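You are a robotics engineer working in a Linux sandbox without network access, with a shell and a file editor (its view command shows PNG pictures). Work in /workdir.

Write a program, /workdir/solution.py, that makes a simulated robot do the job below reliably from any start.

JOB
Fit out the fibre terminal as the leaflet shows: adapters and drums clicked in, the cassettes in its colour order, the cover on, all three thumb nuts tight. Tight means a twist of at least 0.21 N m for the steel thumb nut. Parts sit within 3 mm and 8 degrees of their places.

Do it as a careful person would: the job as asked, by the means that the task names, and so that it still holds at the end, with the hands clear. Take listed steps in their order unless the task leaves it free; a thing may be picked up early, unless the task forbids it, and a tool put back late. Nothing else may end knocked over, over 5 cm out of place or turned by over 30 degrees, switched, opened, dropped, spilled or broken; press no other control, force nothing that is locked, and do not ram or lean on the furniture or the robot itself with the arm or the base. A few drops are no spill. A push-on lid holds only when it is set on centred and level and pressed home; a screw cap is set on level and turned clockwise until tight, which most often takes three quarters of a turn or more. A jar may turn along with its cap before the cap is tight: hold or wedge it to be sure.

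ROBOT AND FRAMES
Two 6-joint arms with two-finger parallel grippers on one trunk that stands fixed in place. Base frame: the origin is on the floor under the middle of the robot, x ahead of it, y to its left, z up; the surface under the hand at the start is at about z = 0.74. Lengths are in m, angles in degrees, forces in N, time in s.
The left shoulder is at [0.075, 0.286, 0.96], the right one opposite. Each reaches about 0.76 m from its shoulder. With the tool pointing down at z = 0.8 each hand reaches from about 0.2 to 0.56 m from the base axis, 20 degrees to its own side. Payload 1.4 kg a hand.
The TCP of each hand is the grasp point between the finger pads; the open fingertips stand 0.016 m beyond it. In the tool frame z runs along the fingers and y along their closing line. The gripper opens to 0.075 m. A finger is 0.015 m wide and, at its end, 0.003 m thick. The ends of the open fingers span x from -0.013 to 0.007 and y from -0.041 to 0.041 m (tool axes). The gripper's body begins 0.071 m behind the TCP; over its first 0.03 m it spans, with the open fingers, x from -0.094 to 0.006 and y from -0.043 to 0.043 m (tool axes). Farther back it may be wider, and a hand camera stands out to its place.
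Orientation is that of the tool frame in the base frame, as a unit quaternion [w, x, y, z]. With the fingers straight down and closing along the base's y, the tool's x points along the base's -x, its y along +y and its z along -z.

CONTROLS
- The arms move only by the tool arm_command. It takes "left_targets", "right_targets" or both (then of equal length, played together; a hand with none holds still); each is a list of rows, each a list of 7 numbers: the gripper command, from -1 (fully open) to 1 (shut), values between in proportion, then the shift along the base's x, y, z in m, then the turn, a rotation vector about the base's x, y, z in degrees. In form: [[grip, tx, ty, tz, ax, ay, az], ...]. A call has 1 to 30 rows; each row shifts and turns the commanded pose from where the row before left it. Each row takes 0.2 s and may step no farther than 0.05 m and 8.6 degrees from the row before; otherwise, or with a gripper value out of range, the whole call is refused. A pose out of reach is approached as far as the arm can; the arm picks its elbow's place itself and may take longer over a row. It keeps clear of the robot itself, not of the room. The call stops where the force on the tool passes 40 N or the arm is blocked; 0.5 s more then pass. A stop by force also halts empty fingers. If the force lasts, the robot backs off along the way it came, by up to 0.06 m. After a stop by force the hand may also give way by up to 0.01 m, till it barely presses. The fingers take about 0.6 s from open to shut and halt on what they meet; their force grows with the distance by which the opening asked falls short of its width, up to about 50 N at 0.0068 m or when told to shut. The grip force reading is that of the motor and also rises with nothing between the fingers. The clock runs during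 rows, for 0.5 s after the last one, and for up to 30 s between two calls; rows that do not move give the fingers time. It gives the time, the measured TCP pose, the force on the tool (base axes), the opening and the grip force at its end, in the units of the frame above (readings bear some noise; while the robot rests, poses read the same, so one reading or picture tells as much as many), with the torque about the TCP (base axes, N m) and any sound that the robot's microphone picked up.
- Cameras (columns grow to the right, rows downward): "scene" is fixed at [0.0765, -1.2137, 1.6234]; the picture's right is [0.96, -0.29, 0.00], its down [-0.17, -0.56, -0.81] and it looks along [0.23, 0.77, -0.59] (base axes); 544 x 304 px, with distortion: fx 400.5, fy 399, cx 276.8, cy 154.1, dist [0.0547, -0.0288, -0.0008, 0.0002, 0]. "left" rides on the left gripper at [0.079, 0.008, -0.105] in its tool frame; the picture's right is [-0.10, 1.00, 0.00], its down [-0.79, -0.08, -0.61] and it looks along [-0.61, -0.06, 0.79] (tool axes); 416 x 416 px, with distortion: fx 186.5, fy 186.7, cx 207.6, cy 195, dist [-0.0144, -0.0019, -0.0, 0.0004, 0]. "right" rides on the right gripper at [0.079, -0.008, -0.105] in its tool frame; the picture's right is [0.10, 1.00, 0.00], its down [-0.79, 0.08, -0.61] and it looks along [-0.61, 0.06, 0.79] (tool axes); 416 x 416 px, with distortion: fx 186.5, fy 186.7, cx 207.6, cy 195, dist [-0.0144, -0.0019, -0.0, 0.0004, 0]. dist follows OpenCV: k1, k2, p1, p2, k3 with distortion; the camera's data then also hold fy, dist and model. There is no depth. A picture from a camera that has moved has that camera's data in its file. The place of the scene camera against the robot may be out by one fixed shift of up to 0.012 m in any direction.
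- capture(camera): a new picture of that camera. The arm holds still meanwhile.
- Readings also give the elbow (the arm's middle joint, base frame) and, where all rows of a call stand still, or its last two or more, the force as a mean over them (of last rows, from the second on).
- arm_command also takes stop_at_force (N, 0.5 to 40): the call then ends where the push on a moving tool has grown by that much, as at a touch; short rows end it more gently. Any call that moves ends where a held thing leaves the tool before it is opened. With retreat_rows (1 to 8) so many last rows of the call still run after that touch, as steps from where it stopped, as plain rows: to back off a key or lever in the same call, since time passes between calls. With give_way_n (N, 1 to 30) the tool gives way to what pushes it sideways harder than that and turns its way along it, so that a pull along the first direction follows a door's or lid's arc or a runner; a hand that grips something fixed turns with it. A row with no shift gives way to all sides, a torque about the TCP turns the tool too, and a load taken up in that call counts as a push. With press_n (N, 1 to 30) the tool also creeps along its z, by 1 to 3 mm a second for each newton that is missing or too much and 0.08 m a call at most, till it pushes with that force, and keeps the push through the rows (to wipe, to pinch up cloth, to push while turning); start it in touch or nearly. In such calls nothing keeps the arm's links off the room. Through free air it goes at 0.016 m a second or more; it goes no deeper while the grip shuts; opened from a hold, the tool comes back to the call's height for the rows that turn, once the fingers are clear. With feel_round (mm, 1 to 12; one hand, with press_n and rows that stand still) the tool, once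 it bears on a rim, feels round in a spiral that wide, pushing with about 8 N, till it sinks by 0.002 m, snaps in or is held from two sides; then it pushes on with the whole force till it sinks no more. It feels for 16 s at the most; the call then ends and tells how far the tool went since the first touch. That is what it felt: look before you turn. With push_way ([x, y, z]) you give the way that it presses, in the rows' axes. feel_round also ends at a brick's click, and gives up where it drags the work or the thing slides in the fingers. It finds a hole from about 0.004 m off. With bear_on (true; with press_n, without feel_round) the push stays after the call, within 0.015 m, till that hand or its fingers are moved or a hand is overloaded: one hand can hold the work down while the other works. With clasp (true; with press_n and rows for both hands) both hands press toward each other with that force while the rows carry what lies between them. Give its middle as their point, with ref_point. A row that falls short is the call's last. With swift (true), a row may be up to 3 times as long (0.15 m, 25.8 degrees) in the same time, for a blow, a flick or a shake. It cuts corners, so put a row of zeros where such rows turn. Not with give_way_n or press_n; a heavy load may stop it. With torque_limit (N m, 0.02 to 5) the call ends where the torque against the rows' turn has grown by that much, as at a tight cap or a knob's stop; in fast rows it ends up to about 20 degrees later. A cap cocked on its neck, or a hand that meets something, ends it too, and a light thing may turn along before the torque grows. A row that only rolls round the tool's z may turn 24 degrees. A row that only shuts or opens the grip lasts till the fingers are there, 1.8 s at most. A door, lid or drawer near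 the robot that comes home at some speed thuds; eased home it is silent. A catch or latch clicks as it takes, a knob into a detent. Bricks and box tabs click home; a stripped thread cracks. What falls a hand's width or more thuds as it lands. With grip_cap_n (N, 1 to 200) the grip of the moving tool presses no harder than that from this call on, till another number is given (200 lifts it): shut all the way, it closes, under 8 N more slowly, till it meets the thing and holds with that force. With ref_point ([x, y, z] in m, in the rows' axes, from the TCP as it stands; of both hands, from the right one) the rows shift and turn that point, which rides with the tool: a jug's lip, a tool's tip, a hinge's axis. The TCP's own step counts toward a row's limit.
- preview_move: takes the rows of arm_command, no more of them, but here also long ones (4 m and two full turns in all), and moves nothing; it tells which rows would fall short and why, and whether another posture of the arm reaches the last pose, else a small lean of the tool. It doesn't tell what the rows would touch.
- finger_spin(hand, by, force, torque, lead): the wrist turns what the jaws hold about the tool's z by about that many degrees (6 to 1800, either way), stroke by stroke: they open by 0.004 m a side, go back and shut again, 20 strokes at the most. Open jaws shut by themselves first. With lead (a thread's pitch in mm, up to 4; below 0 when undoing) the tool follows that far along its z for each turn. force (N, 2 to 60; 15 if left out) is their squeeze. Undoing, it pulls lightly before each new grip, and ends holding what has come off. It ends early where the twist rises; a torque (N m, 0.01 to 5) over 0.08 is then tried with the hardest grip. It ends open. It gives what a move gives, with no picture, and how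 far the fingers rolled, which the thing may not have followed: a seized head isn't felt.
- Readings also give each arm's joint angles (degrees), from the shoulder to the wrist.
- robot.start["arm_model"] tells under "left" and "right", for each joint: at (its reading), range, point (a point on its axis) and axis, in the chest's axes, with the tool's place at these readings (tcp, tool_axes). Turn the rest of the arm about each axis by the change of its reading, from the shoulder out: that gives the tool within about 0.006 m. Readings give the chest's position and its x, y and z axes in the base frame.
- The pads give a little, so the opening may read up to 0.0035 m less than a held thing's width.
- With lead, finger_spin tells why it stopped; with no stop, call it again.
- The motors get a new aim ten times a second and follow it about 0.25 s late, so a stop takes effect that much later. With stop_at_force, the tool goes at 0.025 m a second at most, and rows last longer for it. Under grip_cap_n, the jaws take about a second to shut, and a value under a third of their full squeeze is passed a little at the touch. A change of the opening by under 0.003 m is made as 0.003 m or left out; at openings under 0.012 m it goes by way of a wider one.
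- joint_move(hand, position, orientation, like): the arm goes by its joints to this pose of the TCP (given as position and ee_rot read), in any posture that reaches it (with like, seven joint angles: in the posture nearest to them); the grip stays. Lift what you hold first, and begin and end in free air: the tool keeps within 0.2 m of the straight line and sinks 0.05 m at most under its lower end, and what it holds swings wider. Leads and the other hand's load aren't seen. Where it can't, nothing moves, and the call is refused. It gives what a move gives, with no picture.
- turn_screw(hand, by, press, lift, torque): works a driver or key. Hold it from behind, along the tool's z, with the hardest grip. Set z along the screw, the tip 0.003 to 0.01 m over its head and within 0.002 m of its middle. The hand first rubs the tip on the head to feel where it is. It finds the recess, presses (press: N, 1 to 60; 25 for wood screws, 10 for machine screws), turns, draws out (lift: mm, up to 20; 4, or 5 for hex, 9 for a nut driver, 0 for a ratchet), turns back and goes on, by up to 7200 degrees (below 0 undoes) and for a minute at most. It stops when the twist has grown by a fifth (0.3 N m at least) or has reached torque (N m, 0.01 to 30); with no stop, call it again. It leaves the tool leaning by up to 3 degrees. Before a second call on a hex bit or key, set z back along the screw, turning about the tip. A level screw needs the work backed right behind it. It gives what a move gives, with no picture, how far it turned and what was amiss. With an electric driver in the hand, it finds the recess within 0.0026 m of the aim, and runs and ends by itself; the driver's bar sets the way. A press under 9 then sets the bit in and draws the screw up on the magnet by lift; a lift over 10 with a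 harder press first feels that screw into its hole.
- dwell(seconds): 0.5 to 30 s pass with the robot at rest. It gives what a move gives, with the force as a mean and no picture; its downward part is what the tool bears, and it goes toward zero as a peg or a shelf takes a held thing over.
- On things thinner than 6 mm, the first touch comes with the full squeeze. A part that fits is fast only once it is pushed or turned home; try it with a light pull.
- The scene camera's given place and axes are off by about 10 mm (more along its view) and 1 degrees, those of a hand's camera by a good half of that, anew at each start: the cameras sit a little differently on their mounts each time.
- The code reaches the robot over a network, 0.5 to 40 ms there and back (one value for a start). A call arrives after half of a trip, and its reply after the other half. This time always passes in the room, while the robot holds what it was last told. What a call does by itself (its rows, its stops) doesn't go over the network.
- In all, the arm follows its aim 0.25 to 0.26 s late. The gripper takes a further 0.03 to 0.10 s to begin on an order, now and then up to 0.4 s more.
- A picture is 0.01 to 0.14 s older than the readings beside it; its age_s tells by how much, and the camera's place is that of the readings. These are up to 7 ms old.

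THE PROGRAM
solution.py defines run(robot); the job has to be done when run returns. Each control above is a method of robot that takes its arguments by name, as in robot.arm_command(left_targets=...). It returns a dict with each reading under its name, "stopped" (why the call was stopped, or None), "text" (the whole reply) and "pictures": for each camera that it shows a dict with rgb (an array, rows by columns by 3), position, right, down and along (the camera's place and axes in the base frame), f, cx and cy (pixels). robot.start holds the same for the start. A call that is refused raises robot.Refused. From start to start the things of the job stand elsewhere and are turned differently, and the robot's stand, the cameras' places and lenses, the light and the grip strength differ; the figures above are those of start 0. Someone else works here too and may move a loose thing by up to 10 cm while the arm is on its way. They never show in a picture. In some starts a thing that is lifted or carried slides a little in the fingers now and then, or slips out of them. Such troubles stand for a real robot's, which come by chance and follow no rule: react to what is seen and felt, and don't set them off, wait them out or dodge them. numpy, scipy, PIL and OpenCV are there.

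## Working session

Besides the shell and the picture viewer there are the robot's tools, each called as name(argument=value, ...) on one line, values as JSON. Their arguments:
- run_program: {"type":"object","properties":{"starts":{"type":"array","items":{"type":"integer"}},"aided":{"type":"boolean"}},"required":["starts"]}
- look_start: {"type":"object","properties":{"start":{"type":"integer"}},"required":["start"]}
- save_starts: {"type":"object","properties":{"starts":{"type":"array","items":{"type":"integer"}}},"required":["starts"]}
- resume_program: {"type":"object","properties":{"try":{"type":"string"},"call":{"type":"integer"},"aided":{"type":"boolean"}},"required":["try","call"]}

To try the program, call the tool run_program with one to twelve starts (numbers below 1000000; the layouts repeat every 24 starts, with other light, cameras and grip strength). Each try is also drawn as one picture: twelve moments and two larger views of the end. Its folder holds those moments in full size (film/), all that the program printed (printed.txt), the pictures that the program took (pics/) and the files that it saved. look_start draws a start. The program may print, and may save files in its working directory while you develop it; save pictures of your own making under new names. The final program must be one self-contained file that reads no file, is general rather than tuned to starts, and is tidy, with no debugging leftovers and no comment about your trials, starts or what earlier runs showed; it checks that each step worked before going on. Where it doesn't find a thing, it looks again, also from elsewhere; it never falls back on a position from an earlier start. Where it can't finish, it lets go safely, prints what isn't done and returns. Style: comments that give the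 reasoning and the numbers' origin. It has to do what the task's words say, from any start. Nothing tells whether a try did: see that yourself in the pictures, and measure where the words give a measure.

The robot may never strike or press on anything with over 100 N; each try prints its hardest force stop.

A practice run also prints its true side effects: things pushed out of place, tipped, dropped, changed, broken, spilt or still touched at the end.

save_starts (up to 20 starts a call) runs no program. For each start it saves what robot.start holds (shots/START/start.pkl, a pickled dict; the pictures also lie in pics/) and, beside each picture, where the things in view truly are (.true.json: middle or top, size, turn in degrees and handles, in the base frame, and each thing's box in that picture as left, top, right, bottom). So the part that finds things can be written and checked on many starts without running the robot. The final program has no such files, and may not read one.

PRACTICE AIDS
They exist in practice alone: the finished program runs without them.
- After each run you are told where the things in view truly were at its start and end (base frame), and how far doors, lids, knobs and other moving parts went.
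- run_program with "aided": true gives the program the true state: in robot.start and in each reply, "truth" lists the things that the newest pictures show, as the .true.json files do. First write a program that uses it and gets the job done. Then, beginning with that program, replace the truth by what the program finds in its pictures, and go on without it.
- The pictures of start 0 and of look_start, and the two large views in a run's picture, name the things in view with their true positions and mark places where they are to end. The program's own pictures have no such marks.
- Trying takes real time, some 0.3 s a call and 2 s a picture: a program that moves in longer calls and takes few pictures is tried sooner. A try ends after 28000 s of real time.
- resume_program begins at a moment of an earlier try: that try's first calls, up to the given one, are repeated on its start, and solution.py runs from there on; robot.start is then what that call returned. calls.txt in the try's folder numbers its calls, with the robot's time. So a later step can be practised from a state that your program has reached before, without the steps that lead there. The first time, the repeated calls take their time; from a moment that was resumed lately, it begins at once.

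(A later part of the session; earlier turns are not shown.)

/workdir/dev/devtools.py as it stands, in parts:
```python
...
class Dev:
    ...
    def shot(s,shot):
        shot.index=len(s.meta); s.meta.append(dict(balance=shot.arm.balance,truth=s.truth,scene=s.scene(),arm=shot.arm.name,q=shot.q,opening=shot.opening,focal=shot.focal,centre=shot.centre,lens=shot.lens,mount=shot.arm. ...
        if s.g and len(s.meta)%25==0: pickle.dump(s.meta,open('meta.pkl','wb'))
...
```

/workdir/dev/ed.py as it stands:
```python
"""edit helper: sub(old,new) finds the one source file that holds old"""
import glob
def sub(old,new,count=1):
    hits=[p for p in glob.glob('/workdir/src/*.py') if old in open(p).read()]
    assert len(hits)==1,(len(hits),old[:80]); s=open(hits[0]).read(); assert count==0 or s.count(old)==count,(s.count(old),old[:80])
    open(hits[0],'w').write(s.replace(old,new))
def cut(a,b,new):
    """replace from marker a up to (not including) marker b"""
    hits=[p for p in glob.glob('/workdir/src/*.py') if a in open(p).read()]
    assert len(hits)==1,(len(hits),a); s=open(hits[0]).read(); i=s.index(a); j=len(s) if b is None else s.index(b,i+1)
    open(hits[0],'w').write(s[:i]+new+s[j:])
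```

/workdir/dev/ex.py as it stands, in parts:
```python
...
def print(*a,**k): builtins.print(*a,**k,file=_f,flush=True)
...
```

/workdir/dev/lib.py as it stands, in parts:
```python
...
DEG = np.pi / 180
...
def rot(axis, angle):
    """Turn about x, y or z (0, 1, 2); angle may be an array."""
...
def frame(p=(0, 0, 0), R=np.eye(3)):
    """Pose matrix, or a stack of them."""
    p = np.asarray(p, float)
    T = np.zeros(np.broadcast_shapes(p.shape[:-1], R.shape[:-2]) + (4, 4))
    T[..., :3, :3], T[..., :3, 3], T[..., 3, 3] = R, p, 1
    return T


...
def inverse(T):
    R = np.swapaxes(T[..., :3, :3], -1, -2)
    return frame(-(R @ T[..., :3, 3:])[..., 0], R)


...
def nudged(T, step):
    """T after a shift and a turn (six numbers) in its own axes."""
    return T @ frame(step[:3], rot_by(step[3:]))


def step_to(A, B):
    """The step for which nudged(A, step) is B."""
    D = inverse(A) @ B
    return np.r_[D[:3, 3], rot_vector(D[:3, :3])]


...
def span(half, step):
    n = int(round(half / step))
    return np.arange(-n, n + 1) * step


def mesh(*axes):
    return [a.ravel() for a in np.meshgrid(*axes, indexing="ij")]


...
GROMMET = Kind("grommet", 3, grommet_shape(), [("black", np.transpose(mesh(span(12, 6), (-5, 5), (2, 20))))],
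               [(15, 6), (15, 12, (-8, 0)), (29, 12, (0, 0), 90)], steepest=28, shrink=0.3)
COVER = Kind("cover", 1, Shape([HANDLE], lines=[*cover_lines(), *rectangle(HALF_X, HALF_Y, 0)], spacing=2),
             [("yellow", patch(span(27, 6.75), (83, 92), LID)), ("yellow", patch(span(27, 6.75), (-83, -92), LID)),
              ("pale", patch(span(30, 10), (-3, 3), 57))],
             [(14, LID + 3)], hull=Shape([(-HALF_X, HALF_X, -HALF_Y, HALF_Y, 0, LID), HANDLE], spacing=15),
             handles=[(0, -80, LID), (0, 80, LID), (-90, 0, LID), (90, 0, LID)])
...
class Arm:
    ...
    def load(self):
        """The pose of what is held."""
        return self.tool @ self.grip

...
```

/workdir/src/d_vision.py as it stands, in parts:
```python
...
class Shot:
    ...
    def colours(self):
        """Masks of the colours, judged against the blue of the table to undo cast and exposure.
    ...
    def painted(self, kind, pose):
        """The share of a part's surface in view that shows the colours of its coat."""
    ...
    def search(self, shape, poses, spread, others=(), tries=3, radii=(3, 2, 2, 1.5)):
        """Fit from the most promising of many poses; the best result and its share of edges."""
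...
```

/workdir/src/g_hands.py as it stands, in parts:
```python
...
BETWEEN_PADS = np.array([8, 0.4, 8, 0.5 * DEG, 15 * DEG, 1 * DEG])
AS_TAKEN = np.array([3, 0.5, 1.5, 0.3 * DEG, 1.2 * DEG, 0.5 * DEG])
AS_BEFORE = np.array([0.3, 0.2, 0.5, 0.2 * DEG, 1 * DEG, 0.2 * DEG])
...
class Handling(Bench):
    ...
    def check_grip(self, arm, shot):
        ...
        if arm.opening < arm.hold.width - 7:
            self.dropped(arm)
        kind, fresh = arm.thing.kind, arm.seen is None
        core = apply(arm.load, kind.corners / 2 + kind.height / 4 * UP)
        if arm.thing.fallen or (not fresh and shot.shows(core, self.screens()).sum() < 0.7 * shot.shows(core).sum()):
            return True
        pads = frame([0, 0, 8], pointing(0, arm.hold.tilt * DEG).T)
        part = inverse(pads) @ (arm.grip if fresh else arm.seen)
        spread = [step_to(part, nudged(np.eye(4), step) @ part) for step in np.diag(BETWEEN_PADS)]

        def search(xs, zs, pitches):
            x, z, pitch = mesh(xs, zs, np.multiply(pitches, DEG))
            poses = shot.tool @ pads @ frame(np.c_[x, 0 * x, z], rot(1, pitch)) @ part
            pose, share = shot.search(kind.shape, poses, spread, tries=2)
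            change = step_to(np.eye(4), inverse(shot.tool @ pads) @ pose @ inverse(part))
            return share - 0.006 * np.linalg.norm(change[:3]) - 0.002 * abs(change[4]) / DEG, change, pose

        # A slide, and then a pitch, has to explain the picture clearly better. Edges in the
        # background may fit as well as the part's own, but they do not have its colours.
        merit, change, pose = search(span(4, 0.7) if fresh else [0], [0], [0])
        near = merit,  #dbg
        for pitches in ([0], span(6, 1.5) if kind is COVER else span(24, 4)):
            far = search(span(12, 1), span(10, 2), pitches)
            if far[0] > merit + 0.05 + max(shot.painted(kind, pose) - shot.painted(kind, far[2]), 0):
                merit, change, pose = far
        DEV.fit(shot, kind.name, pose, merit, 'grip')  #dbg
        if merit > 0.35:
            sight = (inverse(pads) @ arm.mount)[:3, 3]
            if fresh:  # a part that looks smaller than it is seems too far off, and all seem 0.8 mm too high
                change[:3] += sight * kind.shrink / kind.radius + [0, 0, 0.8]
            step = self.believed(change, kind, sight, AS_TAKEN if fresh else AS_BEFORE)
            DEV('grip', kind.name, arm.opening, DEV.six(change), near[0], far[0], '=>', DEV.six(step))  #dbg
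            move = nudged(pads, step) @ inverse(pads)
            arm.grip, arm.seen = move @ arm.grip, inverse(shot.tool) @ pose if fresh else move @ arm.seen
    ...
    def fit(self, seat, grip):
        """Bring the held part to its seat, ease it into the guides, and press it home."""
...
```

```bash
cd /workdir/dev; export OMP_NUM_THREADS=1; cat > /tmp/cmp.py <<'E'
import pickle,numpy as np,sys
np.set_printoptions(precision=1,suppress=True,linewidth=200)
A={r[:2]:r for r in pickle.load(open(sys.argv[1],'rb'))}; B={r[:2]:r for r in pickle.load(open(sys.argv[2],'rb'))}
K=[k for k in A if k in B]; print(len(A),len(B),len(K))
for name in sorted({A[k][2] for k in K}):
  for n,D in (('old',A),('new',B)):
    R=[D[k] for k in K if D[k][2]==name]; e=np.array([r[7]-r[6] for r in R]); p=np.array([r[8] for r in R])
    print(name,n,len(R),'ok',sum(r[5] for r in R),'tilt err rms',np.sqrt((e**2).mean()).round(2),'>5:',(abs(e)>5).sum(),'pos sd',p.std(0))
for k in K:
    a,b=A[k],B[k]; d=np.linalg.norm((a[9]-b[9])[:3,3])
    if d>1.5 or abs(a[7]-b[7])>2 or abs(b[7]-b[6])>5 or a[5]!=b[5]: print(k,a[2],'i',a[3],'hold',a[4],'true',round(a[6],1),'old',round(a[7],1),a[8],'new',round(b[7],1),b[8],'|',b[10][-95:])
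E
python /tmp/cmp.py /tmp/old.pkl /tmp/new.pkl
```

```text
149 149 149
grommet old 149 ok 149 tilt err rms 4.33 >5: 7 pos sd [6.8 6.7 2.6]
grommet new 149 ok 149 tilt err rms 3.86 >5: 5 pos sd [6.8 6.7 2.5]
('032_start386', 185) grommet i 0 hold 8 true 1 old 21.2 [22.4 -2.7  4.2] new 21.2 [22.4 -2.7  4.2] | t 14.4 [ -2.    0.4   6.4   0.3 -22.6  -0.7] 0.66 0.75 => [ -1.8   0.2   6.2   0.  -21.4  -0. ]
('032_start386', 186) grommet i 1 hold 8 true 1 old 21.5 [15.1 11.5  2.9] new 21.5 [15.1 11.5  2.9] | grip grommet 14.1 [ 1.1  0.1 -0.9  0.1  1.2 -0.3] 0.76 0.71 => [ 0.1  0.  -0.   0.   0.1 -0. ]
('032_start386', 187) grommet i 2 hold 8 true 5 old 25.4 [16.5 10.9  2.8] new 25.4 [16.5 10.9  2.8] | grip grommet 14.1 [ 1.4  0.1 -1.2  0.1  2.6 -0.3] 0.68 0.56 => [ 0.1  0.  -0.1  0.   0.3 -0. ]
('032_start386', 188) grommet i 3 hold 8 true 5 old 25.5 [16.6 10.5  1.4] new 25.5 [16.6 10.5  1.4] | grip grommet 14.1 [ 2.8 -0.  -3.5  0.  -1.1 -0.2] 0.62 0.63 => [ 0.  -0.  -0.5  0.  -0.1 -0. ]
('032_start391', 112) grommet i 1 hold 28 true 1 old 23.3 [11.1  1.   4.5] new 23.3 [11.1  1.   4.5] | grip grommet 28.4 [-0.1  0.1  1.8 -0.1 24.5 -0. ] 0.77 0.86 => [-0.   0.1  1.8 -0.  23.2 -0. ]
('032_start392', 167) grommet i 0 hold 35 true 1 old 17.1 [ 2.7 -9.  -6.7] new 0.2 [ 3.8 -8.9 -2.6] | grip grommet 14.3 [ 2.7 -0.2  7.3 -0.   0.1 -0.3] 0.34 0.52 => [ 2.6 -0.1  7.2 -0.   0.1 -0. ]
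('032_start392', 168) grommet i 1 hold 35 true 2 old 19.7 [ 6.1  8.2 -6.6] new 1.6 [ 6.8  8.2 -2.1] | grip grommet 14.3 [ 0.4  0.  -0.1 -0.  -0.2  0.1] 0.5 0.44 => [ 0.  0. -0. -0. -0.  0.]
```

```bash
cd /workdir; for r in runs/0{2[0-9],3[0-3]}_start*; do [ -f $r/log.txt ] && grep -h "truly" $r/log.txt | sed "s|^|$(basename $r) |"; done | python -c "
import sys,re,numpy as np,collections
D=collections.defaultdict(list)
for l in sys.stdin:
    m=re.search(r'(\S+) \[\S+ \S+ p(\d+)\] truly (.*?) \[(.*?)\] tilt (\S+) est (\S+)',l)
    if m: D[m[3].split()[-1]].append((m[1],m[2],float(m[5]),float(m[6])))
for k,v in D.items():
    print(k,len(v),'true>8:',[(r[0][-3:],r[1],r[2],round(r[3])) for r in v if r[2]>8][:14]); print('     false:',[(r[0][:3]+'/'+r[0][-3:],r[1],r[2],round(r[3])) for r in v if r[3]>r[2]+8][-14:])
"; cd dev; export OMP_NUM_THREADS=1; PYTHONPATH=.:$PYTHONPATH python rv.py 032_start386 185 186 187 032_start391 111 112 032_start392 167 k=6 crop=520 n=3 2>&1 | tail -3
```

```text
cassette 899 true>8: []
     false: []
splitter 214 true>8: []
     false: []
capsule 217 true>8: []
     false: []
cover 195 true>8: []
     false: []
grommet 626 true>8: [('273', '369', 19.0, 1), ('273', '370', 19.0, 0), ('273', '371', 19.0, 1), ('273', '372', 20.0, 0), ('273', '373', 19.0, 19), ('335', '219', 10.0, 1), ('335', '220', 10.0, 1), ('335', '221', 9.0, 0), ('343', '252', 9.0, 1)]
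     false: [('022/273', '368', 2.0, 18), ('030/362', '200', 1.0, 9), ('032/391', '239', 0.0, 11)]
adapter 1346 true>8: [('267', '90', 13.0, 9), ('276', '109', 18.0, 1), ('305', '32', 10.0, 1), ('305', '33', 9.0, 1), ('316', '65', 11.0, 9), ('317', '46', 13.0, 0), ('317', '47', 13.0, 0), ('363', '63', 14.0, 1), ('364', '45', 9.0, 0), ('364', '46', 9.0, 0), ('364', '61', 14.0, 2), ('364', '62', 12.0, 1), ('374', '32', 13.0, 1), ('374', '33', 16.0, 1)]
     false: [('024/305', '31', 1.0, 10), ('025/317', '45', 1.0, 14), ('030/374', '31', 1.0, 13), ('030/374', '65', 1.0, 11)]
drum 48 true>8: [('308', '180', 14.0, 12), ('308', '181', 25.0, 2), ('308', '182', 25.0, 1), ('308', '183', 22.0, 0), ('308', '184', 22.0, 1), ('308', '185', 21.0, 6)]
     false: [('022/272', '155', 0.0, 25), ('024/308', '179', 0.0, 28)]
nut 8 true>8: []
     false: []
```

View /workdir/v/a.png

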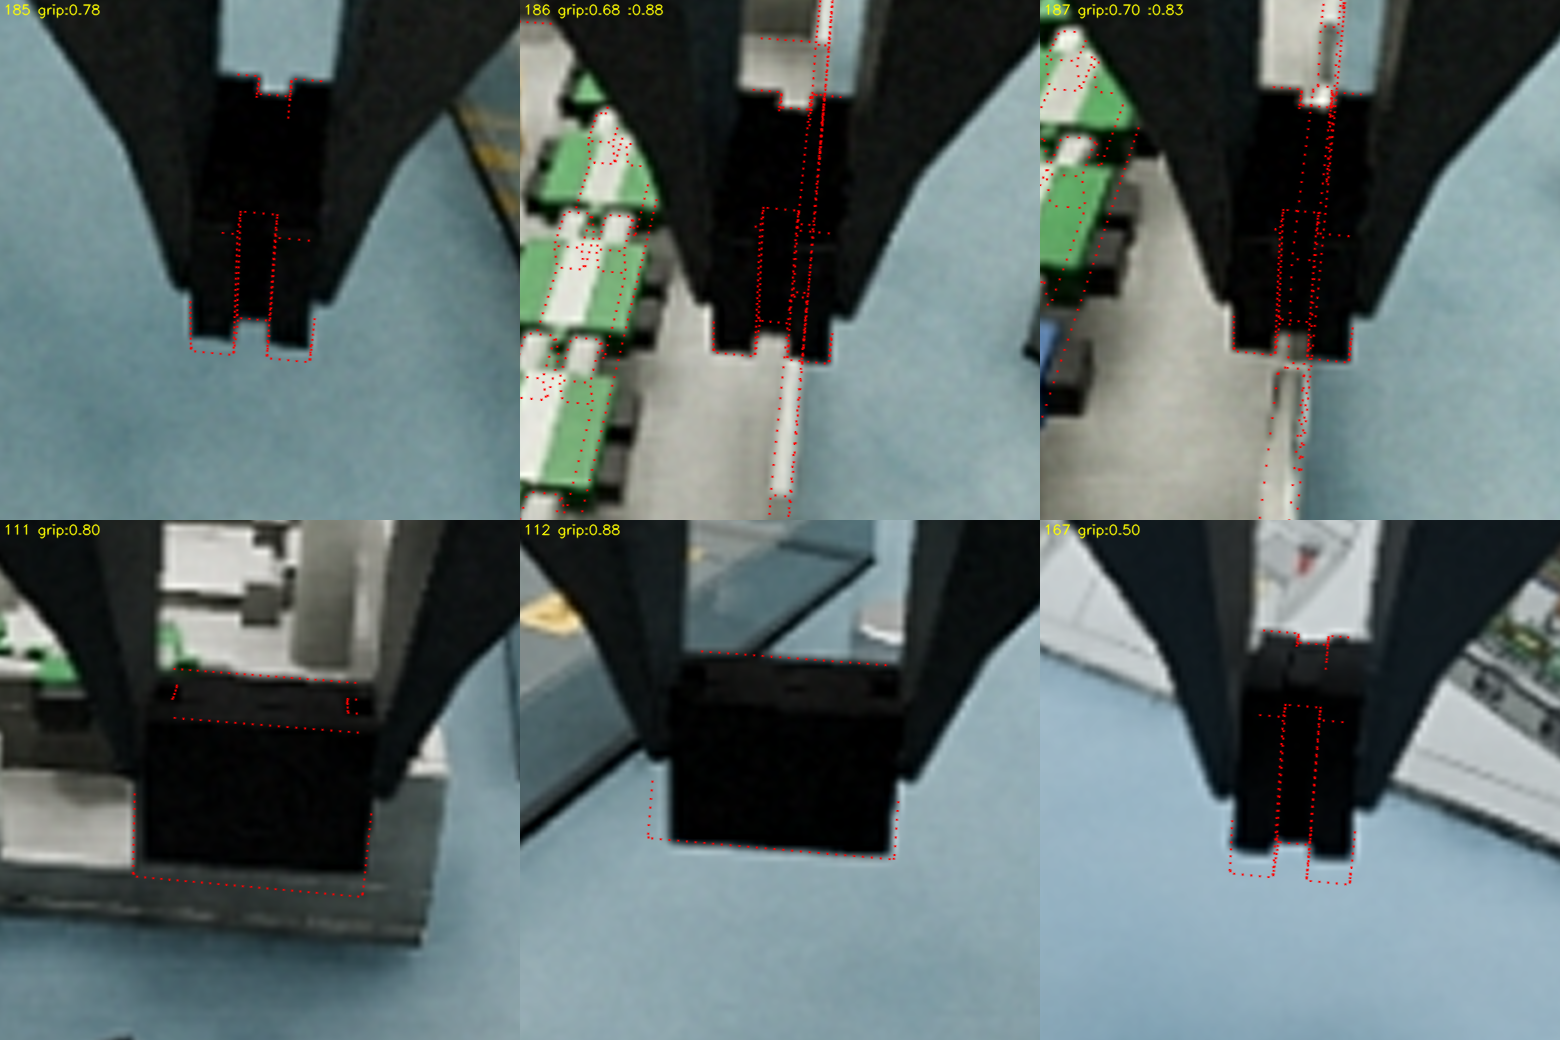

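```bash
cd /workdir/dev; export OMP_NUM_THREADS=1; cat > /tmp/e.py <<'E'
from ed import *
cut('''        spread = [step_to(part, nudged(np.eye(4), step) @ part) for step in np.diag(BETWEEN_PADS)]
''','''        DEV.fit(shot, kind.name, pose, merit, 'grip')  #dbg''','''
        def search(xs, zs, pitches=(0,)):
            # A small part's outline changes little with its pitch, which is therefore not left to drift.
            spread = np.diag(UNPITCHED if kind.small and len(pitches) == 1 else BETWEEN_PADS)
            spread = [step_to(part, nudged(np.eye(4), step) @ part) for step in spread]
            x, z, pitch = mesh(xs, zs, np.multiply(pitches, DEG))
            poses = shot.tool @ pads @ frame(np.c_[x, 0 * x, z], rot(1, pitch)) @ part
            pose, share = shot.search(kind.shape, poses, spread, tries=2)
            change = step_to(np.eye(4), inverse(shot.tool @ pads) @ pose @ inverse(part))
            return share - 0.006 * np.linalg.norm(change[:3]) - 0.002 * abs(change[4]) / DEG, change, pose

        # A slide, and then a pitch, has to explain the picture clearly better. Edges in the background
        # may fit as well as the part's own, but lack its colours. The black grommet shows no pitch.
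        merit, change, pose = search(span(4, 0.7) if fresh else [0], [0])
        near = merit,  #dbg
        pitched = (span(6, 1.5) if kind is COVER else span(24, 4), 0.1 if kind.small else 0.05)
        for pitches, margin in [((0,), 0.05)] + [pitched] * (kind is not GROMMET):
            far = search(span(12, 1), span(10, 2), pitches)
            if far[0] > merit + margin + max(shot.painted(kind, pose) - shot.painted(kind, far[2]), 0):
                merit, change, pose = far
''')
sub('''AS_TAKEN = ''','''UNPITCHED = np.array([8, 0.4, 8, 0.5 * DEG, 0.7 * DEG, 1 * DEG])
AS_TAKEN = ''')
E
PYTHONPATH=.:$PYTHONPATH python /tmp/e.py; ../build; grep -n "def check_grip" -A48 ../src/g_hands.py | tail -42
(time PYTHONPATH=.:$PYTHONPATH python hg.py lib_v2 '.' /tmp/old.pkl) 2>&1 | tail -5 & PYTHONPATH=.:$PYTHONPATH python hg.py lib '.' /tmp/new.pkl; wait; python /tmp/cmp.py /tmp/old.pkl /tmp/new.pkl
```

```text
105-        if arm.thing.fallen or (not fresh and shot.shows(core, self.screens()).sum() < 0.7 * shot.shows(core).sum()):
106-            return True
107-        pads = frame([0, 0, 8], pointing(0, arm.hold.tilt * DEG).T)
108-        part = inverse(pads) @ (arm.grip if fresh else arm.seen)
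109-
110-        def search(xs, zs, pitches=(0,)):
111-            # A small part's outline changes little with its pitch, which is therefore not left to drift.
112-            spread = np.diag(UNPITCHED if kind.small and len(pitches) == 1 else BETWEEN_PADS)
113-            spread = [step_to(part, nudged(np.eye(4), step) @ part) for step in spread]
114-            x, z, pitch = mesh(xs, zs, np.multiply(pitches, DEG))
115-            poses = shot.tool @ pads @ frame(np.c_[x, 0 * x, z], rot(1, pitch)) @ part
116-            pose, share = shot.search(kind.shape, poses, spread, tries=2)
117-            change = step_to(np.eye(4), inverse(shot.tool @ pads) @ pose @ inverse(part))
118-            return share - 0.006 * np.linalg.norm(change[:3]) - 0.002 * abs(change[4]) / DEG, change, pose
119-
120-        # A slide, and then a pitch, has to explain the picture clearly better. Edges in the background
121-        # may fit as well as the part's own, but lack its colours. The black grommet shows no pitch.
122-        merit, change, pose = search(span(4, 0.7) if fresh else [0], [0])
123-        near = merit,  #dbg
124-        pitched = (span(6, 1.5) if kind is COVER else span(24, 4), 0.1 if kind.small else 0.05)
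125-        for pitches, margin in [((0,), 0.05)] + [pitched] * (kind is not GROMMET):
126-            far = search(span(12, 1), span(10, 2), pitches)
127-            if far[0] > merit + margin + max(shot.painted(kind, pose) - shot.painted(kind, far[2]), 0):
128-                merit, change, pose = far
129-        DEV.fit(shot, kind.name, pose, merit, 'grip')  #dbg
130-        if merit > 0.35:
131-            sight = (inverse(pads) @ arm.mount)[:3, 3]
132-            if fresh:  # a part that looks smaller than it is seems too far off, and all seem 0.8 mm too high
133-                change[:3] += sight * kind.shrink / kind.radius + [0, 0, 0.8]
134-            step = self.believed(change, kind, sight, AS_TAKEN if fresh else AS_BEFORE)
135-            DEV('grip', kind.name, arm.opening, DEV.six(change), near[0], far[0], '=>', DEV.six(step))  #dbg
136-            move = nudged(pads, step) @ inverse(pads)
137-            arm.grip, arm.seen = move @ arm.grip, inverse(shot.tool) @ pose if fresh else move @ arm.seen
138-        else:  #dbg
139-            DEV('grip unseen', kind.name, arm.opening, near[0], far[0])  #dbg
140-        arm.thing.pose = arm.load
141-        return merit > 0.35
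142-
143-    @staticmethod
144-    def believed(change, kind, sight, usual):
145-        """The likeliest true step behind one that a picture shows: a usual one or, once in twenty, a slide.
146-
821

real	2m35.999s
user	2m21.741s
sys	0m12.098s
821
821 821 821
blue adapter old 50 ok 50 tilt err rms 0.61 >5: 0 pos sd [10.8  9.5  1.5]
blue adapter new 50 ok 50 tilt err rms 0.51 >5: 0 pos sd [10.9  9.5  1.2]
blue cassette old 50 ok 50 tilt err rms 0.54 >5: 0 pos sd [ 7.  10.3  1.4]
blue cassette new 50 ok 50 tilt err rms 0.54 >5: 0 pos sd [ 7.  10.3  1.4]
brown cassette old 54 ok 54 tilt err rms 0.5 >5: 0 pos sd [ 7.3 10.8  1.4]
brown cassette new 54 ok 54 tilt err rms 0.5 >5: 0 pos sd [ 7.3 10.8  1.4]
capsule old 47 ok 47 tilt err rms 0.51 >5: 0 pos sd [ 6.9 10.   0.9]
capsule new 47 ok 47 tilt err rms 0.52 >5: 0 pos sd [ 6.9 10.   0.9]
cover old 52 ok 52 tilt err rms 0.48 >5: 0 pos sd [6.5 7.7 1.3]
cover new 52 ok 52 tilt err rms 0.48 >5: 0 pos sd [6.5 7.7 1.3]
drum old 10 ok 10 tilt err rms 0.56 >5: 0 pos sd [72.2 99.4 12.5]
drum new 10 ok 10 tilt err rms 0.58 >5: 0 pos sd [72.2 99.4 12.5]
green adapter old 226 ok 226 tilt err rms 2.01 >5: 7 pos sd [8.9 8.8 1.9]
green adapter new 226 ok 226 tilt err rms 1.93 >5: 6 pos sd [8.9 8.8 2. ]
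green cassette old 60 ok 60 tilt err rms 0.47 >5: 0 pos sd [8.7 9.9 1.3]
green cassette new 60 ok 60 tilt err rms 0.47 >5: 0 pos sd [8.7 9.9 1.3]
grommet old 149 ok 149 tilt err rms 4.33 >5: 7 pos sd [6.8 6.7 2.6]
grommet new 149 ok 149 tilt err rms 0.55 >5: 0 pos sd [6.5 6.7 2.3]
orange cassette old 59 ok 59 tilt err rms 3.49 >5: 3 pos sd [ 7.7 11.   4. ]
orange cassette new 59 ok 59 tilt err rms 1.35 >5: 2 pos sd [ 8.3 11.   2. ]
splitter old 64 ok 64 tilt err rms 0.49 >5: 0 pos sd [ 8.8 11.6  1.3]
splitter new 64 ok 64 tilt err rms 0.5 >5: 0 pos sd [ 8.8 11.6  1.3]
('032_start385', 216) grommet i 0 hold 28 true 0 old 0.9 [18.5 -5.9  0.2] new 0.7 [17.3 -5.9 -0.6] | grip grommet 14.1 [ 6.  -0.2 -0.7 -0.   0.2 -0.2] 0.79 0.76 => [ 4.9 -0.1 -0.3 -0.   0.  -0. ]
('032_start385', 217) grommet i 1 hold 28 true 0 old 0.3 [12.6  5.5 -1. ] new 0.6 [11.3  5.4 -1.9] | grip grommet 14.1 [ 1.   0.  -0.4 -0.   0.2 -0.1] 0.8 0.8 => [ 0. -0. -0. -0.  0. -0.]
('032_start385', 218) grommet i 2 hold 28 true 0 old 0.6 [13.6  6.3 -0.5] new 0.4 [12.3  6.2 -1.4] | grip grommet 14.1 [ 0.7  0.  -0.3 -0.   0.2 -0. ] 0.81 0.81 => [ 0. -0. -0. -0.  0. -0.]
('032_start385', 219) grommet i 3 hold 28 true 1 old 1.0 [14.1  5.4 -2. ] new 0.5 [12.8  5.4 -2.8] | grip grommet 14.1 [ 0.4 -0.1 -0.1 -0.1  0.1  0. ] 0.63 0.61 => [ 0. -0.  0. -0.  0.  0.]
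('032_start386', 185) grommet i 0 hold 8 true 1 old 21.2 [22.4 -2.7  4.2] new 0.4 [17.2 -2.7 -0.7] | grip grommet 14.4 [ 5.1  0.4  2.2  0.2  0.  -0.7] 0.72 0.73 => [ 5.2  0.2  1.9  0.   0.  -0. ]
('032_start386', 186) grommet i 1 hold 8 true 1 old 21.5 [15.1 11.5  2.9] new 0.5 [ 9.9 11.4 -1.9] | grip grommet 14.1 [ 0.5  0.1 -0.4  0.  -0.  -0.2] 0.73 0.73 => [ 0.  0. -0.  0. -0. -0.]
('032_start386', 187) grommet i 2 hold 8 true 5 old 25.4 [16.5 10.9  2.8] new 4.4 [11.1 10.8 -1.6] | grip grommet 14.1 [ 0.1  0.1 -0.1  0.1  0.  -0.3] 0.74 0.74 => [ 0.  0. -0.  0.  0. -0.]
('032_start386', 188) grommet i 3 hold 8 true 5 old 25.5 [16.6 10.5  1.4] new 4.4 [11.3 10.4 -2.4] | grip grommet 14.1 [ 0.3 -0.  -0.3 -0.  -0.  -0.1] 0.66 0.66 => [ 0. -0. -0. -0. -0. -0.]
('032_start386', 199) grommet i 0 hold 22 true 1 old 0.7 [-15.5  13.3   2.5] new 0.3 [-17.1  13.3   1. ] | grip grommet 14.1 [-0.4  0.6  1.   0.3  0.1 -1.2] 0.82 0.82 => [-0.1  0.3  0.8  0.   0.  -0. ]
('032_start386', 200) grommet i 1 hold 22 true 1 old 0.3 [10.3 14.   1.7] new 0.7 [ 8.7 14.   0.2] | grip grommet 14.1 [ 1.3  0.1 -0.9  0.1  0.  -0.4] 0.62 0.62 => [ 0.   0.  -0.1  0.   0.  -0. ]
('032_start386', 201) grommet i 2 hold 22 true 1 old 0.6 [10.6 14.1  0.8] new 0.9 [ 9.  14.1 -0.5] | grip grommet 14.1 [ 1.   0.1 -0.7  0.1  0.1 -0.3] 0.74 0.74 => [ 0.   0.  -0.1  0.   0.  -0. ]
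('032_start386', 202) grommet i 3 hold 22 true 1 old 2.3 [10.9 13.8  0.7] new 1.9 [ 9.3 13.8 -0.4] | grip grommet 14.1 [ 1.2  0.1 -0.7  0.   0.1 -0. ] 0.65 0.65 => [ 0.   0.  -0.1  0.   0.  -0. ]
('032_start387', 30) blue adapter i 0 hold 8 true 0 old 0.3 [-2.  12.7 -3.9] new 0.4 [ 0.1 12.7 -1.4] |  blue adapter 37.0 [-5.8  0.2  7.  -0.  -0.1 -0.2] 0.85 0.85 => [-5.4  0.1  6.6 -0.  -0.1 -0. ]
('032_start387', 31) blue adapter i 1 hold 8 true 0 old 0.7 [-2.7 11.2 -4.1] new 0.2 [-0.7 11.2 -1.6] |  blue adapter 37.0 [ 2.6 -0.1 -2.2 -0.   0.   0.2] 0.86 0.81 => [ 0.2 -0.  -0.1 -0.   0.   0. ]
('032_start387', 32) blue adapter i 2 hold 8 true 1 old 0.3 [-1.2 11.  -3.4] new 0.7 [ 0.9 10.9 -0.9] |  blue adapter 37.0 [ 1.3  0.  -1.1 -0.  -0.   0.1] 0.89 0.88 => [ 0.1  0.  -0.1 -0.  -0.   0. ]
('032_start387', 33) blue adapter i 3 hold 8 true 1 old 0.6 [-0.6 11.1 -3.9] new 1.1 [ 1.4 11.1 -1.5] | grip blue adapter 37.0 [-0.4  0.   0.4  0.  -0.   0.1] 0.86 0.85 => [-0. -0.  0.  0. -0.  0.]
('032_start387', 37) green adapter i 0 hold 8 true 0 old 3.5 [-0.6 11.7 -0.6] new 0.4 [-2.9 11.7 -3.6] | green adapter 37.2 [-5.5  0.4  6.4  0.1  0.1 -1.4] 0.86 0.84 => [-3.7  0.2  4.3  0.   0.  -0.1]
('032_start387', 38) green adapter i 1 hold 8 true 3 old 0.2 [ 0.5 10.3 -1. ] new 3.2 [-2.  10.3 -3.9] | green adapter 37.2 [ 1.  -0.1 -0.8  0.   0.3 -0.2] 0.88 0.95 => [ 0.1 -0.  -0.   0.   0.1 -0. ]
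('032_start387', 39) green adapter i 2 hold 8 true 3 old 0.5 [ 0.9 10.  -0.8] new 3.6 [-1.6 10.  -3.6] | grip green adapter 37.2 [ 0.2 -0.  -0.2  0.1  0.2 -0.3] 0.93 0.91 => [ 0. -0. -0.  0.  0. -0.]
('032_start387', 40) green adapter i 3 hold 8 true 3 old 0.7 [ 0.6 10.8 -1.5] new 3.2 [-1.9 10.8 -4.2] | green adapter 37.2 [-1.  -0.   0.8 -0.   0.  -0.1] 0.75 0.76 => [-0.1 -0.   0.1 -0.   0.  -0. ]
('032_start387', 58) green adapter i 0 hold 16 true 0 old 2.0 [-1.7 12.2 -1.7] new 0.3 [-3.5 12.2 -3.7] | green adapter 37.0 [-4.3  0.2  5.7  0.   0.2 -0.3] 0.85 0.85 => [-2.8  0.1  4.1  0.   0.  -0. ]
('032_start387', 59) green adapter i 1 hold 16 true 2 old 0.4 [-1.9 10.7 -1.3] new 1.9 [-3.9 10.7 -3.1] | green adapter 37.0 [ 0.6 -0.  -0.2 -0.   0.3  0. ] 0.89 0.88 => [ 0.1  0.   0.  -0.   0.1  0. ]
('032_start387', 60) green adapter i 2 hold 16 true 2 old 0.6 [-2.5 11.2 -1.1] new 2.2 [-4.5 11.2 -2.9] | grip green adapter 37.0 [-0.6  0.   0.2  0.   0.2 -0.1] 0.86 0.81 => [-0.  0. -0.  0.  0. -0.]
('032_start387', 61) green adapter i 3 hold 16 true 2 old 0.8 [-2.1 11.2 -1.5] new 2.4 [-4.  11.2 -3.3] | grip green adapter 37.0 [-0.6 -0.   0.3 -0.   0.1 -0.2] 0.79 0.79 => [-0. -0. -0. -0.  0. -0.]
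('032_start387', 67) green adapter i 0 hold 16 true 1 old 1.5 [-3.3 12.1 -1. ] new 0.3 [-5.4 12.2 -2.9] | green adapter 37.0 [-6.8  0.2  6.   0.1  0.2 -0.4] 0.83 0.87 => [-4.9  0.1  4.2  0.   0.  -0. ]
('032_start387', 68) green adapter i 1 hold 16 true 2 old 0.2 [-2.3 10.3 -0.5] new 1.6 [-4.5 10.3 -2.4] | grip green adapter 37.0 [ 0.2  0.  -0.1  0.   0.2 -0.1] 0.9 0.87 => [ 0.  0. -0.  0.  0. -0.]
('032_start387', 69) green adapter i 2 hold 16 true 2 old 0.2 [-1.8 11.  -0.7] new 1.8 [-3.9 11.  -2.6] | green adapter 37.0 [ 0.1 -0.  -0.3  0.   0.2 -0.1] 0.85 0.86 => [-0.  -0.  -0.1  0.   0.  -0. ]
('032_start387', 70) green adapter i 3 hold 16 true 2 old 0.7 [-1.3  9.7 -1. ] new 1.9 [-3.3  9.8 -2.9] | grip green adapter 37.0 [-0.3 -0.   0.1 -0.  -0.  -0. ] 0.79 0.78 => [-0. -0. -0. -0. -0. -0.]
('032_start387', 74) green adapter i 0 hold 22 true 15 old 0.7 [-3.5 10.8 -1.2] new 0.2 [-2.7 10.8 -1. ] | green adapter 37.6 [-3.5  0.6  2.6  0.1 -0.  -1. ] 0.62 0.63 => [-2.6  0.3  1.8  0.  -0.  -0.1]
('032_start387', 75) green adapter i 1 hold 22 true 16 old 19.0 [-2.7  9.  -1. ] new 16.3 [-2.9  9.  -1.3] | r 37.6 [ -6.2   0.    0.5  -0.3 -15.4   0.4] 0.58 0.73 => [ -5.9   0.    0.4  -0.  -15.    0. ]
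('032_start387', 76) green adapter i 2 hold 22 true 7 old 0.4 [ 6.5 -7.9 -2. ] new 3.0 [ 6.4 -7.9 -2.4] | green adapter 37.6 [-0.7  0.   0.2 -0.2  0.   0.5] 0.77 0.75 => [-0.1 -0.  -0.1 -0.   0.   0. ]
('032_start387', 80) green adapter i 0 hold 8 true 12 old 1.3 [ 6.8 -8.1  1.5] new 1.2 [ 6.1 -8.1  2.7] | p green adapter 37.8 [-4.9  0.2 -1.9 -0.  -0.   0.6] 0.5 0.6 => [-4.9  0.1 -1.6 -0.  -0.   0. ]
('032_start387', 81) green adapter i 1 hold 8 true 11 old 0.5 [  1.1 -11.2  -0.7] new 0.6 [  0.7 -11.3   0. ] | green adapter 37.8 [ 0.   0.1 -1.  -0.1 -0.   0.7] 0.61 0.63 => [-0.1  0.  -0.3 -0.  -0.   0. ]
('032_start387', 82) green adapter i 2 hold 8 true 11 old 0.6 [  1.4 -10.9  -1. ] new 0.2 [  1.  -10.9  -0.4] | green adapter 37.8 [-0.1  0.  -0.3 -0.1 -0.   0.7] 0.66 0.46 => [-0.   0.  -0.1 -0.  -0.   0. ]
('032_start387', 83) green adapter i 3 hold 8 true 10 old 0.2 [ -0.  -12.7  -0.9] new 0.3 [ -0.6 -12.7  -0.4] |  green adapter 37.6 [ 0.1  0.1 -0.7 -0.1 -0.   0.5] 0.7 0.64 => [-0.   0.  -0.2 -0.  -0.   0. ]
('032_start387', 84) green adapter i 4 hold 8 true 10 old 0.3 [  0.1 -12.4  -1.7] new 0.3 [ -0.7 -12.4  -0.6] | green adapter 37.6 [ 0.3  0.1  0.7 -0.1 -0.1  0.1] 0.65 0.58 => [ 0.1  0.   0.3 -0.  -0.   0. ]
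('032_start388', 190) grommet i 0 hold 8 true 0 old 0.2 [ 7.7 -6.2  0.8] new 0.1 [ 4.9 -6.3 -1. ] | grip grommet 14.1 [ 3.6 -0.  -0.5  0.   0.  -0. ] 0.83 0.83 => [ 3.2 -0.  -0.1  0.   0.  -0. ]
('032_start388', 191) grommet i 1 hold 8 true 1 old 0.4 [-4.6 -3.6  1.8] new 0.6 [-7.2 -3.6 -0.3] | grip grommet 14.1 [ 0.1  0.1 -0.2  0.   0.1  0.3] 0.9 0.89 => [-0.  0. -0.  0.  0.  0.]
('032_start388', 192) grommet i 2 hold 8 true 1 old 0.3 [ 4.5 -8.   2.6] new 0.7 [ 2.1 -8.1  0.6] | grip grommet 14.1 [-0.1 -0.   0.2  0.   0.  -0. ] 0.89 0.89 => [ 0. -0.  0.  0.  0. -0.]
('032_start390', 114) orange cassette i 1 hold 35 true 1 old 25.8 [ -5.8  26.6 -27.1] new 0.2 [-23.3  26.6  -2.8] | ange cassette 55.1 [-0.9  0.1  0.3  0.   0.1 -0.1] 0.68 0.79 => [-0.1  0.   0.   0.   0.  -0. ]
('032_start391', 92) green adapter i 0 hold 8 true 1 old 1.3 [ 0.6 -5.3 -1.3] new 0.6 [-0.4 -5.3 -2.5] |  green adapter 37.0 [ 3.6  0.1 -3.1 -0.   0.3 -0.5] 0.85 0.9 => [ 2.6  0.1 -2.1 -0.   0.1 -0. ]
('032_start391', 93) green adapter i 1 hold 8 true 1 old 0.1 [-0.6 -5.4 -1.4] new 0.8 [-1.7 -5.4 -2.5] | green adapter 37.0 [ 0.1  0.   0.  -0.   0.3 -0.4] 0.86 0.91 => [ 0.   0.   0.  -0.   0.1 -0. ]
('032_start391', 112) grommet i 1 hold 28 true 1 old 23.3 [11.1  1.   4.5] new 0.5 [ 3.1  1.2 -1.5] | grip grommet 28.4 [ 6.  -0.2 -3.  -0.1  0.1  0.3] 0.72 0.76 => [ 5.6 -0.1 -2.8 -0.   0.1  0. ]
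('032_start392', 167) grommet i 0 hold 35 true 1 old 17.1 [ 2.7 -9.  -6.7] new 0.3 [ 3.8 -8.9 -2.7] | grip grommet 14.3 [ 2.7 -0.2  7.3 -0.   0.  -0.3] 0.33 0.66 => [ 2.6 -0.1  7.2 -0.   0.  -0. ]
('032_start392', 168) grommet i 1 hold 35 true 2 old 19.7 [ 6.1  8.2 -6.6] new 1.6 [ 6.8  8.2 -2. ] | grip grommet 14.3 [ 0.4  0.  -0.1 -0.  -0.   0.1] 0.5 0.5 => [ 0.  0.  0. -0. -0.  0.]
('032_start395', 92) orange cassette i 0 hold 49 true 1 old 8.8 [-3.6  1.9 -8.5] new 8.8 [-3.6  1.9 -8.5] | ange cassette 54.9 [12.4 -0.  -3.4  0.4  8.  -0.1] 0.76 0.88 => [12.   0.  -3.3  0.1  7.9 -0. ]
('032_start395', 93) orange cassette i 1 hold 49 true 6 old 0.4 [-5.   4.6 -8.4] new 0.4 [-5.   4.6 -8.4] | range cassette 54.9 [ 0.8  0.  -0.3  0.1  0.  -0.1] 0.9 0.82 => [ 0.1  0.  -0.1  0.   0.  -0. ]
```

```bash
cd /workdir/dev; export OMP_NUM_THREADS=1; cat > /tmp/e.py <<'E'
from ed import *
cut('''
        def search(xs, zs, pitches=(0,)):
''','''        DEV.fit(shot, kind.name, pose, merit, 'grip')  #dbg''','''        blind = kind is GROMMET  # it shows only its black outline, which is the same over 30 degrees of pitch
        spread = np.diag(BETWEEN_PADS * [1, 1, 1, 1, 0.05 if blind else 1, 1])
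        spread = [step_to(part, nudged(np.eye(4), step) @ part) for step in spread]

        def search(xs, zs, pitches):
            x, z, pitch = mesh(xs, zs, np.multiply(pitches, DEG))
            poses = shot.tool @ pads @ frame(np.c_[x, 0 * x, z], rot(1, pitch)) @ part
            pose, share = shot.search(kind.shape, poses, spread, tries=2)
            change = step_to(np.eye(4), inverse(shot.tool @ pads) @ pose @ inverse(part))
            return share - 0.006 * np.linalg.norm(change[:3]) - 0.002 * abs(change[4]) / DEG, change, pose

        # A slide, and then a pitch, has to explain the picture clearly better. Edges
        # in the background may fit as well as the part's own, but they lack its colours.
        merit, change, pose = search(span(4, 0.7) if fresh else [0], [0], [0])
        near = merit,  #dbg
        for pitches in [[0]] if blind else [[0], span(6, 1.5) if kind is COVER else span(24, 4)]:
            far = search(span(12, 1), span(10, 2), pitches)
            if far[0] > merit + 0.05 + max(shot.painted(kind, pose) - shot.painted(kind, far[2]), 0):
                merit, change, pose = far
''')
sub('''UNPITCHED = np.array([8, 0.4, 8, 0.5 * DEG, 0.7 * DEG, 1 * DEG])
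''','')
E
PYTHONPATH=.:$PYTHONPATH python /tmp/e.py; ../build; python - <<'E'
import pickle,numpy as np
np.set_printoptions(precision=1,suppress=True,linewidth=200)
for f in ('old','new'):
    R=pickle.load(open(f'/tmp/{f}.pkl','rb'))
    for n in ('grommet','splitter','green adapter','capsule','blue cassette'):
        z=np.array([r[8][2] for r in R if r[2]==n and r[3]<3]); print(f,n,len(z),np.median(z).round(2),np.percentile(z,[10,90]),end=' | ')
    print()
E
PYTHONPATH=.:$PYTHONPATH python /tmp/g1.py | cut -c1-170 | head -14
```

```text
old grommet 112 -1.01 [-4.6  2.3] | old splitter 52 -0.28 [-1.4  2. ] | old green adapter 170 -0.34 [-1.4  2. ] | old capsule 36 -0.07 [-1.4  0.9] | old blue cassette 38 -0.12 [-1.3  2.5] | 
new grommet 112 -1.44 [-4.7  0.9] | new splitter 52 -0.28 [-1.4  2. ] | new green adapter 170 -0.42 [-2.1  1.9] | new capsule 36 -0.15 [-1.4  0.9] | new blue cassette 38 -0.12 [-1.3  2.5] | 
H [480 -72  25  -1   0] 0.6719883889695211
tilt 22
1335 True off [-261.5 -112.8   21.3    0.3    0.7  -25.5] slide [ 2.6 -1.6  0. ] (0.97, 332) | grip grommet 14.0 [ 3.7 -0.2 -2.4 -0.1  0.1  0.5] 0.46 0.46 => [ 2.6 -0.1 -
1338 True off [ 3.7 -0.5 76.6  0.3  1.3 -1.2] slide [ 2.6 -1.6  0. ] (0.92, 333) | grip grommet 14.0 [ 0.4 -0.1 -0.4 -0.1  0.  -0. ] 0.5 0.4 => [ 0.  -0.  -0.1 -0.   0.  
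1344 True off [ 3.1 -0.6 27.9  0.2  1.6 -1. ] slide [ 2.6 -1.7  0. ] (0.96, 333) | grip grommet 14.0 [ 0.1 -0.  -0.1 -0.1  0.1  0.1] 0.64 0.45 => [ 0. -0. -0. -0.  0.  0.
1354 True off [ 3.5  2.  27.2 -0.3  2.6 -0.7] slide [ 2.6 -1.7  0. ] (0.99, 333) | grip grommet 14.0 [ 0.6  0.  -0.5  0.   0.1  0. ] 0.59 0.6 => [ 0.  -0.  -0.1  0.   0. 
1362 True off [ 0.8  0.3 12.6 -0.   3.2 -1. ] slide [ 2.7 -1.8  0. ] (0.95, 333) | grip grommet 14.0 [ 0.7 -0.1 -0.4 -0.   0.  -0.3] 0.57 0.64 => [ 0. -0. -0. -0.  0. -0.
1366 True off [ 3.1  1.1 41.4 -0.4 -2.3 -0.7] slide [ 2.7 -1.8  0. ] (0.98, 334) | grip grommet 14.0 [ 0.9 -0.1 -0.5 -0.   0.1 -0.1] 0.51 0.52 => [ 0. -0. -0. -0.  0. -0.
1372 True off [-7.2  0.2 24.7  0.2 -0.9 -1.3] slide [ 2.7 -1.8  0. ] (0.95, 334) | grip grommet 14.0 [ 0.4 -0.1 -0.3  0.   0.  -0.5] 0.44 0.47 => [ 0. -0. -0.  0.  0. -0.
1375 True off [  5.8   0.3  60.2  -0.2 -23.   -0.9] slide [ 2.7 -1.8  0.1] (0.93, 333) | grip grommet 14.0 [ 0.3  0.1 -0.   0.   0.1 -0.1] 0.5 0.51 => [ 0.  0.  0.  0.  0
1381 True off [-11.9   0.1  41.2   0.8 -10.8  -0.9] slide [ 2.7 -1.8  0.1] (0.98, 333) | grip grommet 14.0 [ 0.2  0.  -0.1  0.   0.  -0.2] 0.43 0.53 => [ 0.  0.  0.  0.  
1385 True off [ -8.8  -1.9  60.5   0.9 -12.9  -1.4] slide [ 2.7 -1.8  0.1] (0.97, 334) | grip grommet 14.0 [ 0.2 -0.  -0.3 -0.   0.1 -0.2] 0.47 0.39 => [ 0.  -0.  -0.1 -0
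1390 True off [-13.6   1.9  71.1  -0.2 -23.3  -0.8] slide [ 2.8 -1.9  0.1] (0.99, 334) | grip grommet 14.0 [ 0.9  0.1 -0.6  0.   0.1 -0.2] 0.51 0.52 => [ 0.  0. -0.  0.  
1394 True off [  4.9  -0.9 101.6  -0.  -21.7  -0.8] slide [ 2.8 -1.9  0.1] (1.0, 334) | grip grommet 14.0 [ 1.3  0.1 -0.8  0.  -0.  -0.1] 0.57 0.56 => [ 0.1  0.  -0.1  0.
```

```bash
cd /workdir/dev; export OMP_NUM_THREADS=1; python - <<'E'
import pickle,numpy as np,re
np.set_printoptions(precision=1,suppress=True,linewidth=200)
O=pickle.load(open('/tmp/old.pkl','rb')); R=pickle.load(open('/tmp/new.pkl','rb')); O={r[:2]:r for r in O}
for run in sorted({r[0] for r in R}):
    base=np.median([r[8][2] for r in R if r[0]==run and r[2]!='grommet'])
    for r in R:
        if r[0]==run and r[2]=='grommet' and r[3]==0:
            m=re.search(r'grommet (\S+) \[(.*?)\] (\S+) (\S+) => \[(.*?)\]',r[10]); ch=np.array(m[2].split(),float); st=np.array(m[5].split(),float)
            print(run[-3:],r[1],'hold',r[4],'w',m[1],'base %.1f'%base,'ez new %.1f old %.1f'%(r[8][2]-base,O[r[:2]][8][2]-base),'prior only %.1f'%(r[8][2]-base-st[2]),'change',ch[[0,2]],'step',st[[0,2]],m[3])
E
```

```text
384 170 hold 8 w 14.0 base 0.5 ez new -1.2 old -1.1 prior only -1.8 change [1.3 0.8] step [1.3 0.6] 0.79
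384 177 hold 8 w 14.0 base 0.5 ez new 1.0 old 0.8 prior only -1.4 change [-2.2  3.9] step [-1.   2.4] 0.63
384 186 hold -8 w 14.0 base 0.5 ez new 0.9 old 1.1 prior only -0.3 change [-0.1  2.2] step [0.3 1.2] 0.75
385 202 hold 8 w 14.1 base -0.4 ez new -3.6 old -3.4 prior only -7.1 change [-4.1  5.8] step [-2.2  3.5] 0.84
385 209 hold 8 w 14.1 base -0.4 ez new -3.3 old -3.3 prior only -7.1 change [-4.7  6.3] step [-2.5  3.8] 0.7
385 216 hold 28 w 14.1 base -0.4 ez new -0.2 old 0.7 prior only 0.1 change [ 6.  -0.7] step [ 4.9 -0.3] 0.79
386 185 hold 8 w 14.4 base -0.0 ez new -0.7 old 4.2 prior only -2.6 change [5.1 2.2] step [5.2 1.9] 0.72
386 192 hold 8 w 14.1 base -0.0 ez new -0.4 old -0.4 prior only -1.5 change [2.8 1.3] step [2.8 1.1] 0.92
386 199 hold 22 w 14.1 base -0.0 ez new 1.0 old 2.5 prior only 0.2 change [-0.4  1. ] step [-0.1  0.8] 0.82
387 260 hold 8 w 14.1 base -0.4 ez new -3.5 old -3.3 prior only -6.5 change [-5.2  5.1] step [-3.4  3. ] 0.71
387 267 hold 8 w 14.3 base -0.4 ez new 0.2 old 0.5 prior only 0.2 change [ 3.2 -0.4] step [ 2.8 -0. ] 0.71
387 274 hold 8 w 14.3 base -0.4 ez new -3.5 old -3.4 prior only -7.5 change [-5.7  6.7] step [-3.4  4. ] 0.72
388 180 hold 8 w 14.1 base -0.5 ez new -4.1 old -4.1 prior only -7.1 change [-4.8  5.2] step [-3.1  3. ] 0.89
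388 190 hold 8 w 14.1 base -0.5 ez new -0.5 old 1.2 prior only -0.4 change [ 3.6 -0.5] step [ 3.2 -0.1] 0.83
388 197 hold 8 w 14.1 base -0.5 ez new 3.2 old 3.3 prior only 2.4 change [-2.3  1.4] step [-1.7  0.8] 0.81
388 204 hold 8 w 14.1 base -0.5 ez new -3.7 old -3.8 prior only -6.7 change [-4.4  5.2] step [-2.7  3. ] 0.78
389 179 hold 8 w 14.1 base 0.3 ez new -3.8 old -3.8 prior only -6.2 change [-4.9  4.3] step [-3.3  2.4] 0.85
389 186 hold 8 w 14.3 base 0.3 ez new -4.2 old -4.1 prior only -7.3 change [-5.   5.3] step [-3.1  3.1] 0.85
389 193 hold 8 w 14.1 base 0.3 ez new -0.3 old -0.4 prior only -0.7 change [1.4 0.6] step [1.5 0.4] 0.93
391 111 hold 28 w 28.4 base -1.1 ez new 3.0 old 2.9 prior only -0.2 change [-5.7  4.5] step [-3.8  3.2] 0.77
391 231 hold 8 w 13.9 base -1.1 ez new -2.7 old -2.5 prior only -6.0 change [-5.9  5.7] step [-3.9  3.3] 0.85
391 236 hold 22 w 14.2 base -1.1 ez new -1.6 old -1.3 prior only -5.1 change [-1.4  4.7] step [-0.1  3.5] 0.56
391 246 hold 8 w 13.9 base -1.1 ez new 0.5 old 0.5 prior only -0.0 change [2.6 0.5] step [2.5 0.5] 0.89
391 251 hold 8 w 14.2 base -1.1 ez new -1.0 old -0.6 prior only -3.0 change [-5.   3.6] step [-3.6  2. ] 0.69
391 258 hold 8 w 13.9 base -1.1 ez new 1.2 old 1.3 prior only 1.1 change [1.8 0.1] step [1.7 0.1] 0.88
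391 263 hold 8 w 14.2 base -1.1 ez new -2.3 old -2.7 prior only -5.0 change [-3.8  4.4] step [-2.2  2.7] 0.6
392 153 hold 8 w 13.9 base -0.5 ez new 3.4 old 3.3 prior only 2.9 change [-1.2  0.8] step [-0.8  0.5] 0.78
392 160 hold 8 w 13.9 base -0.5 ez new -3.4 old -3.0 prior only -6.8 change [-4.3  5.6] step [-2.4  3.4] 0.84
392 167 hold 35 w 14.3 base -0.5 ez new -2.2 old -6.2 prior only -9.4 change [2.7 7.3] step [2.6 7.2] 0.33
392 172 hold 8 w 13.9 base -0.5 ez new -2.1 old -2.1 prior only -11.3 change [-4.6  9.7] step [-4.2  9.2] 0.78
393 189 hold 8 w 14.1 base -0.6 ez new -4.1 old -4.0 prior only -6.4 change [-2.8  3.8] step [-1.6  2.3] 0.79
393 196 hold 8 w 14.1 base -0.6 ez new -4.0 old -3.7 prior only -6.0 change [-2.3  3.4] step [-1.2  2. ] 0.9
393 220 hold 22 w 14.3 base -0.6 ez new -3.3 old -3.1 prior only -6.4 change [-3.7  4.4] step [-2.   3.1] 0.82
394 170 hold 8 w 14.0 base -0.7 ez new 0.5 old 0.6 prior only -0.5 change [1.8 1.5] step [2. 1.] 0.79
394 177 hold 8 w 14.0 base -0.7 ez new -0.3 old -0.3 prior only -1.1 change [1.8 1.2] step [1.9 0.8] 0.84
394 184 hold 8 w 14.0 base -0.7 ez new -0.0 old 0.0 prior only -0.8 change [1.6 1. ] step [1.7 0.8] 0.79
395 169 hold 8 w 14.3 base -0.1 ez new -0.5 old 0.1 prior only -0.2 change [ 3.3 -0.8] step [ 2.8 -0.3] 0.79
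395 176 hold 8 w 14.0 base -0.1 ez new -3.4 old -3.6 prior only -6.8 change [-4.4  5.7] step [-2.5  3.4] 0.8
395 183 hold 8 w 14.0 base -0.1 ez new -3.4 old -3.3 prior only -6.6 change [-5.4  5.5] step [-3.4  3.2] 0.84
```

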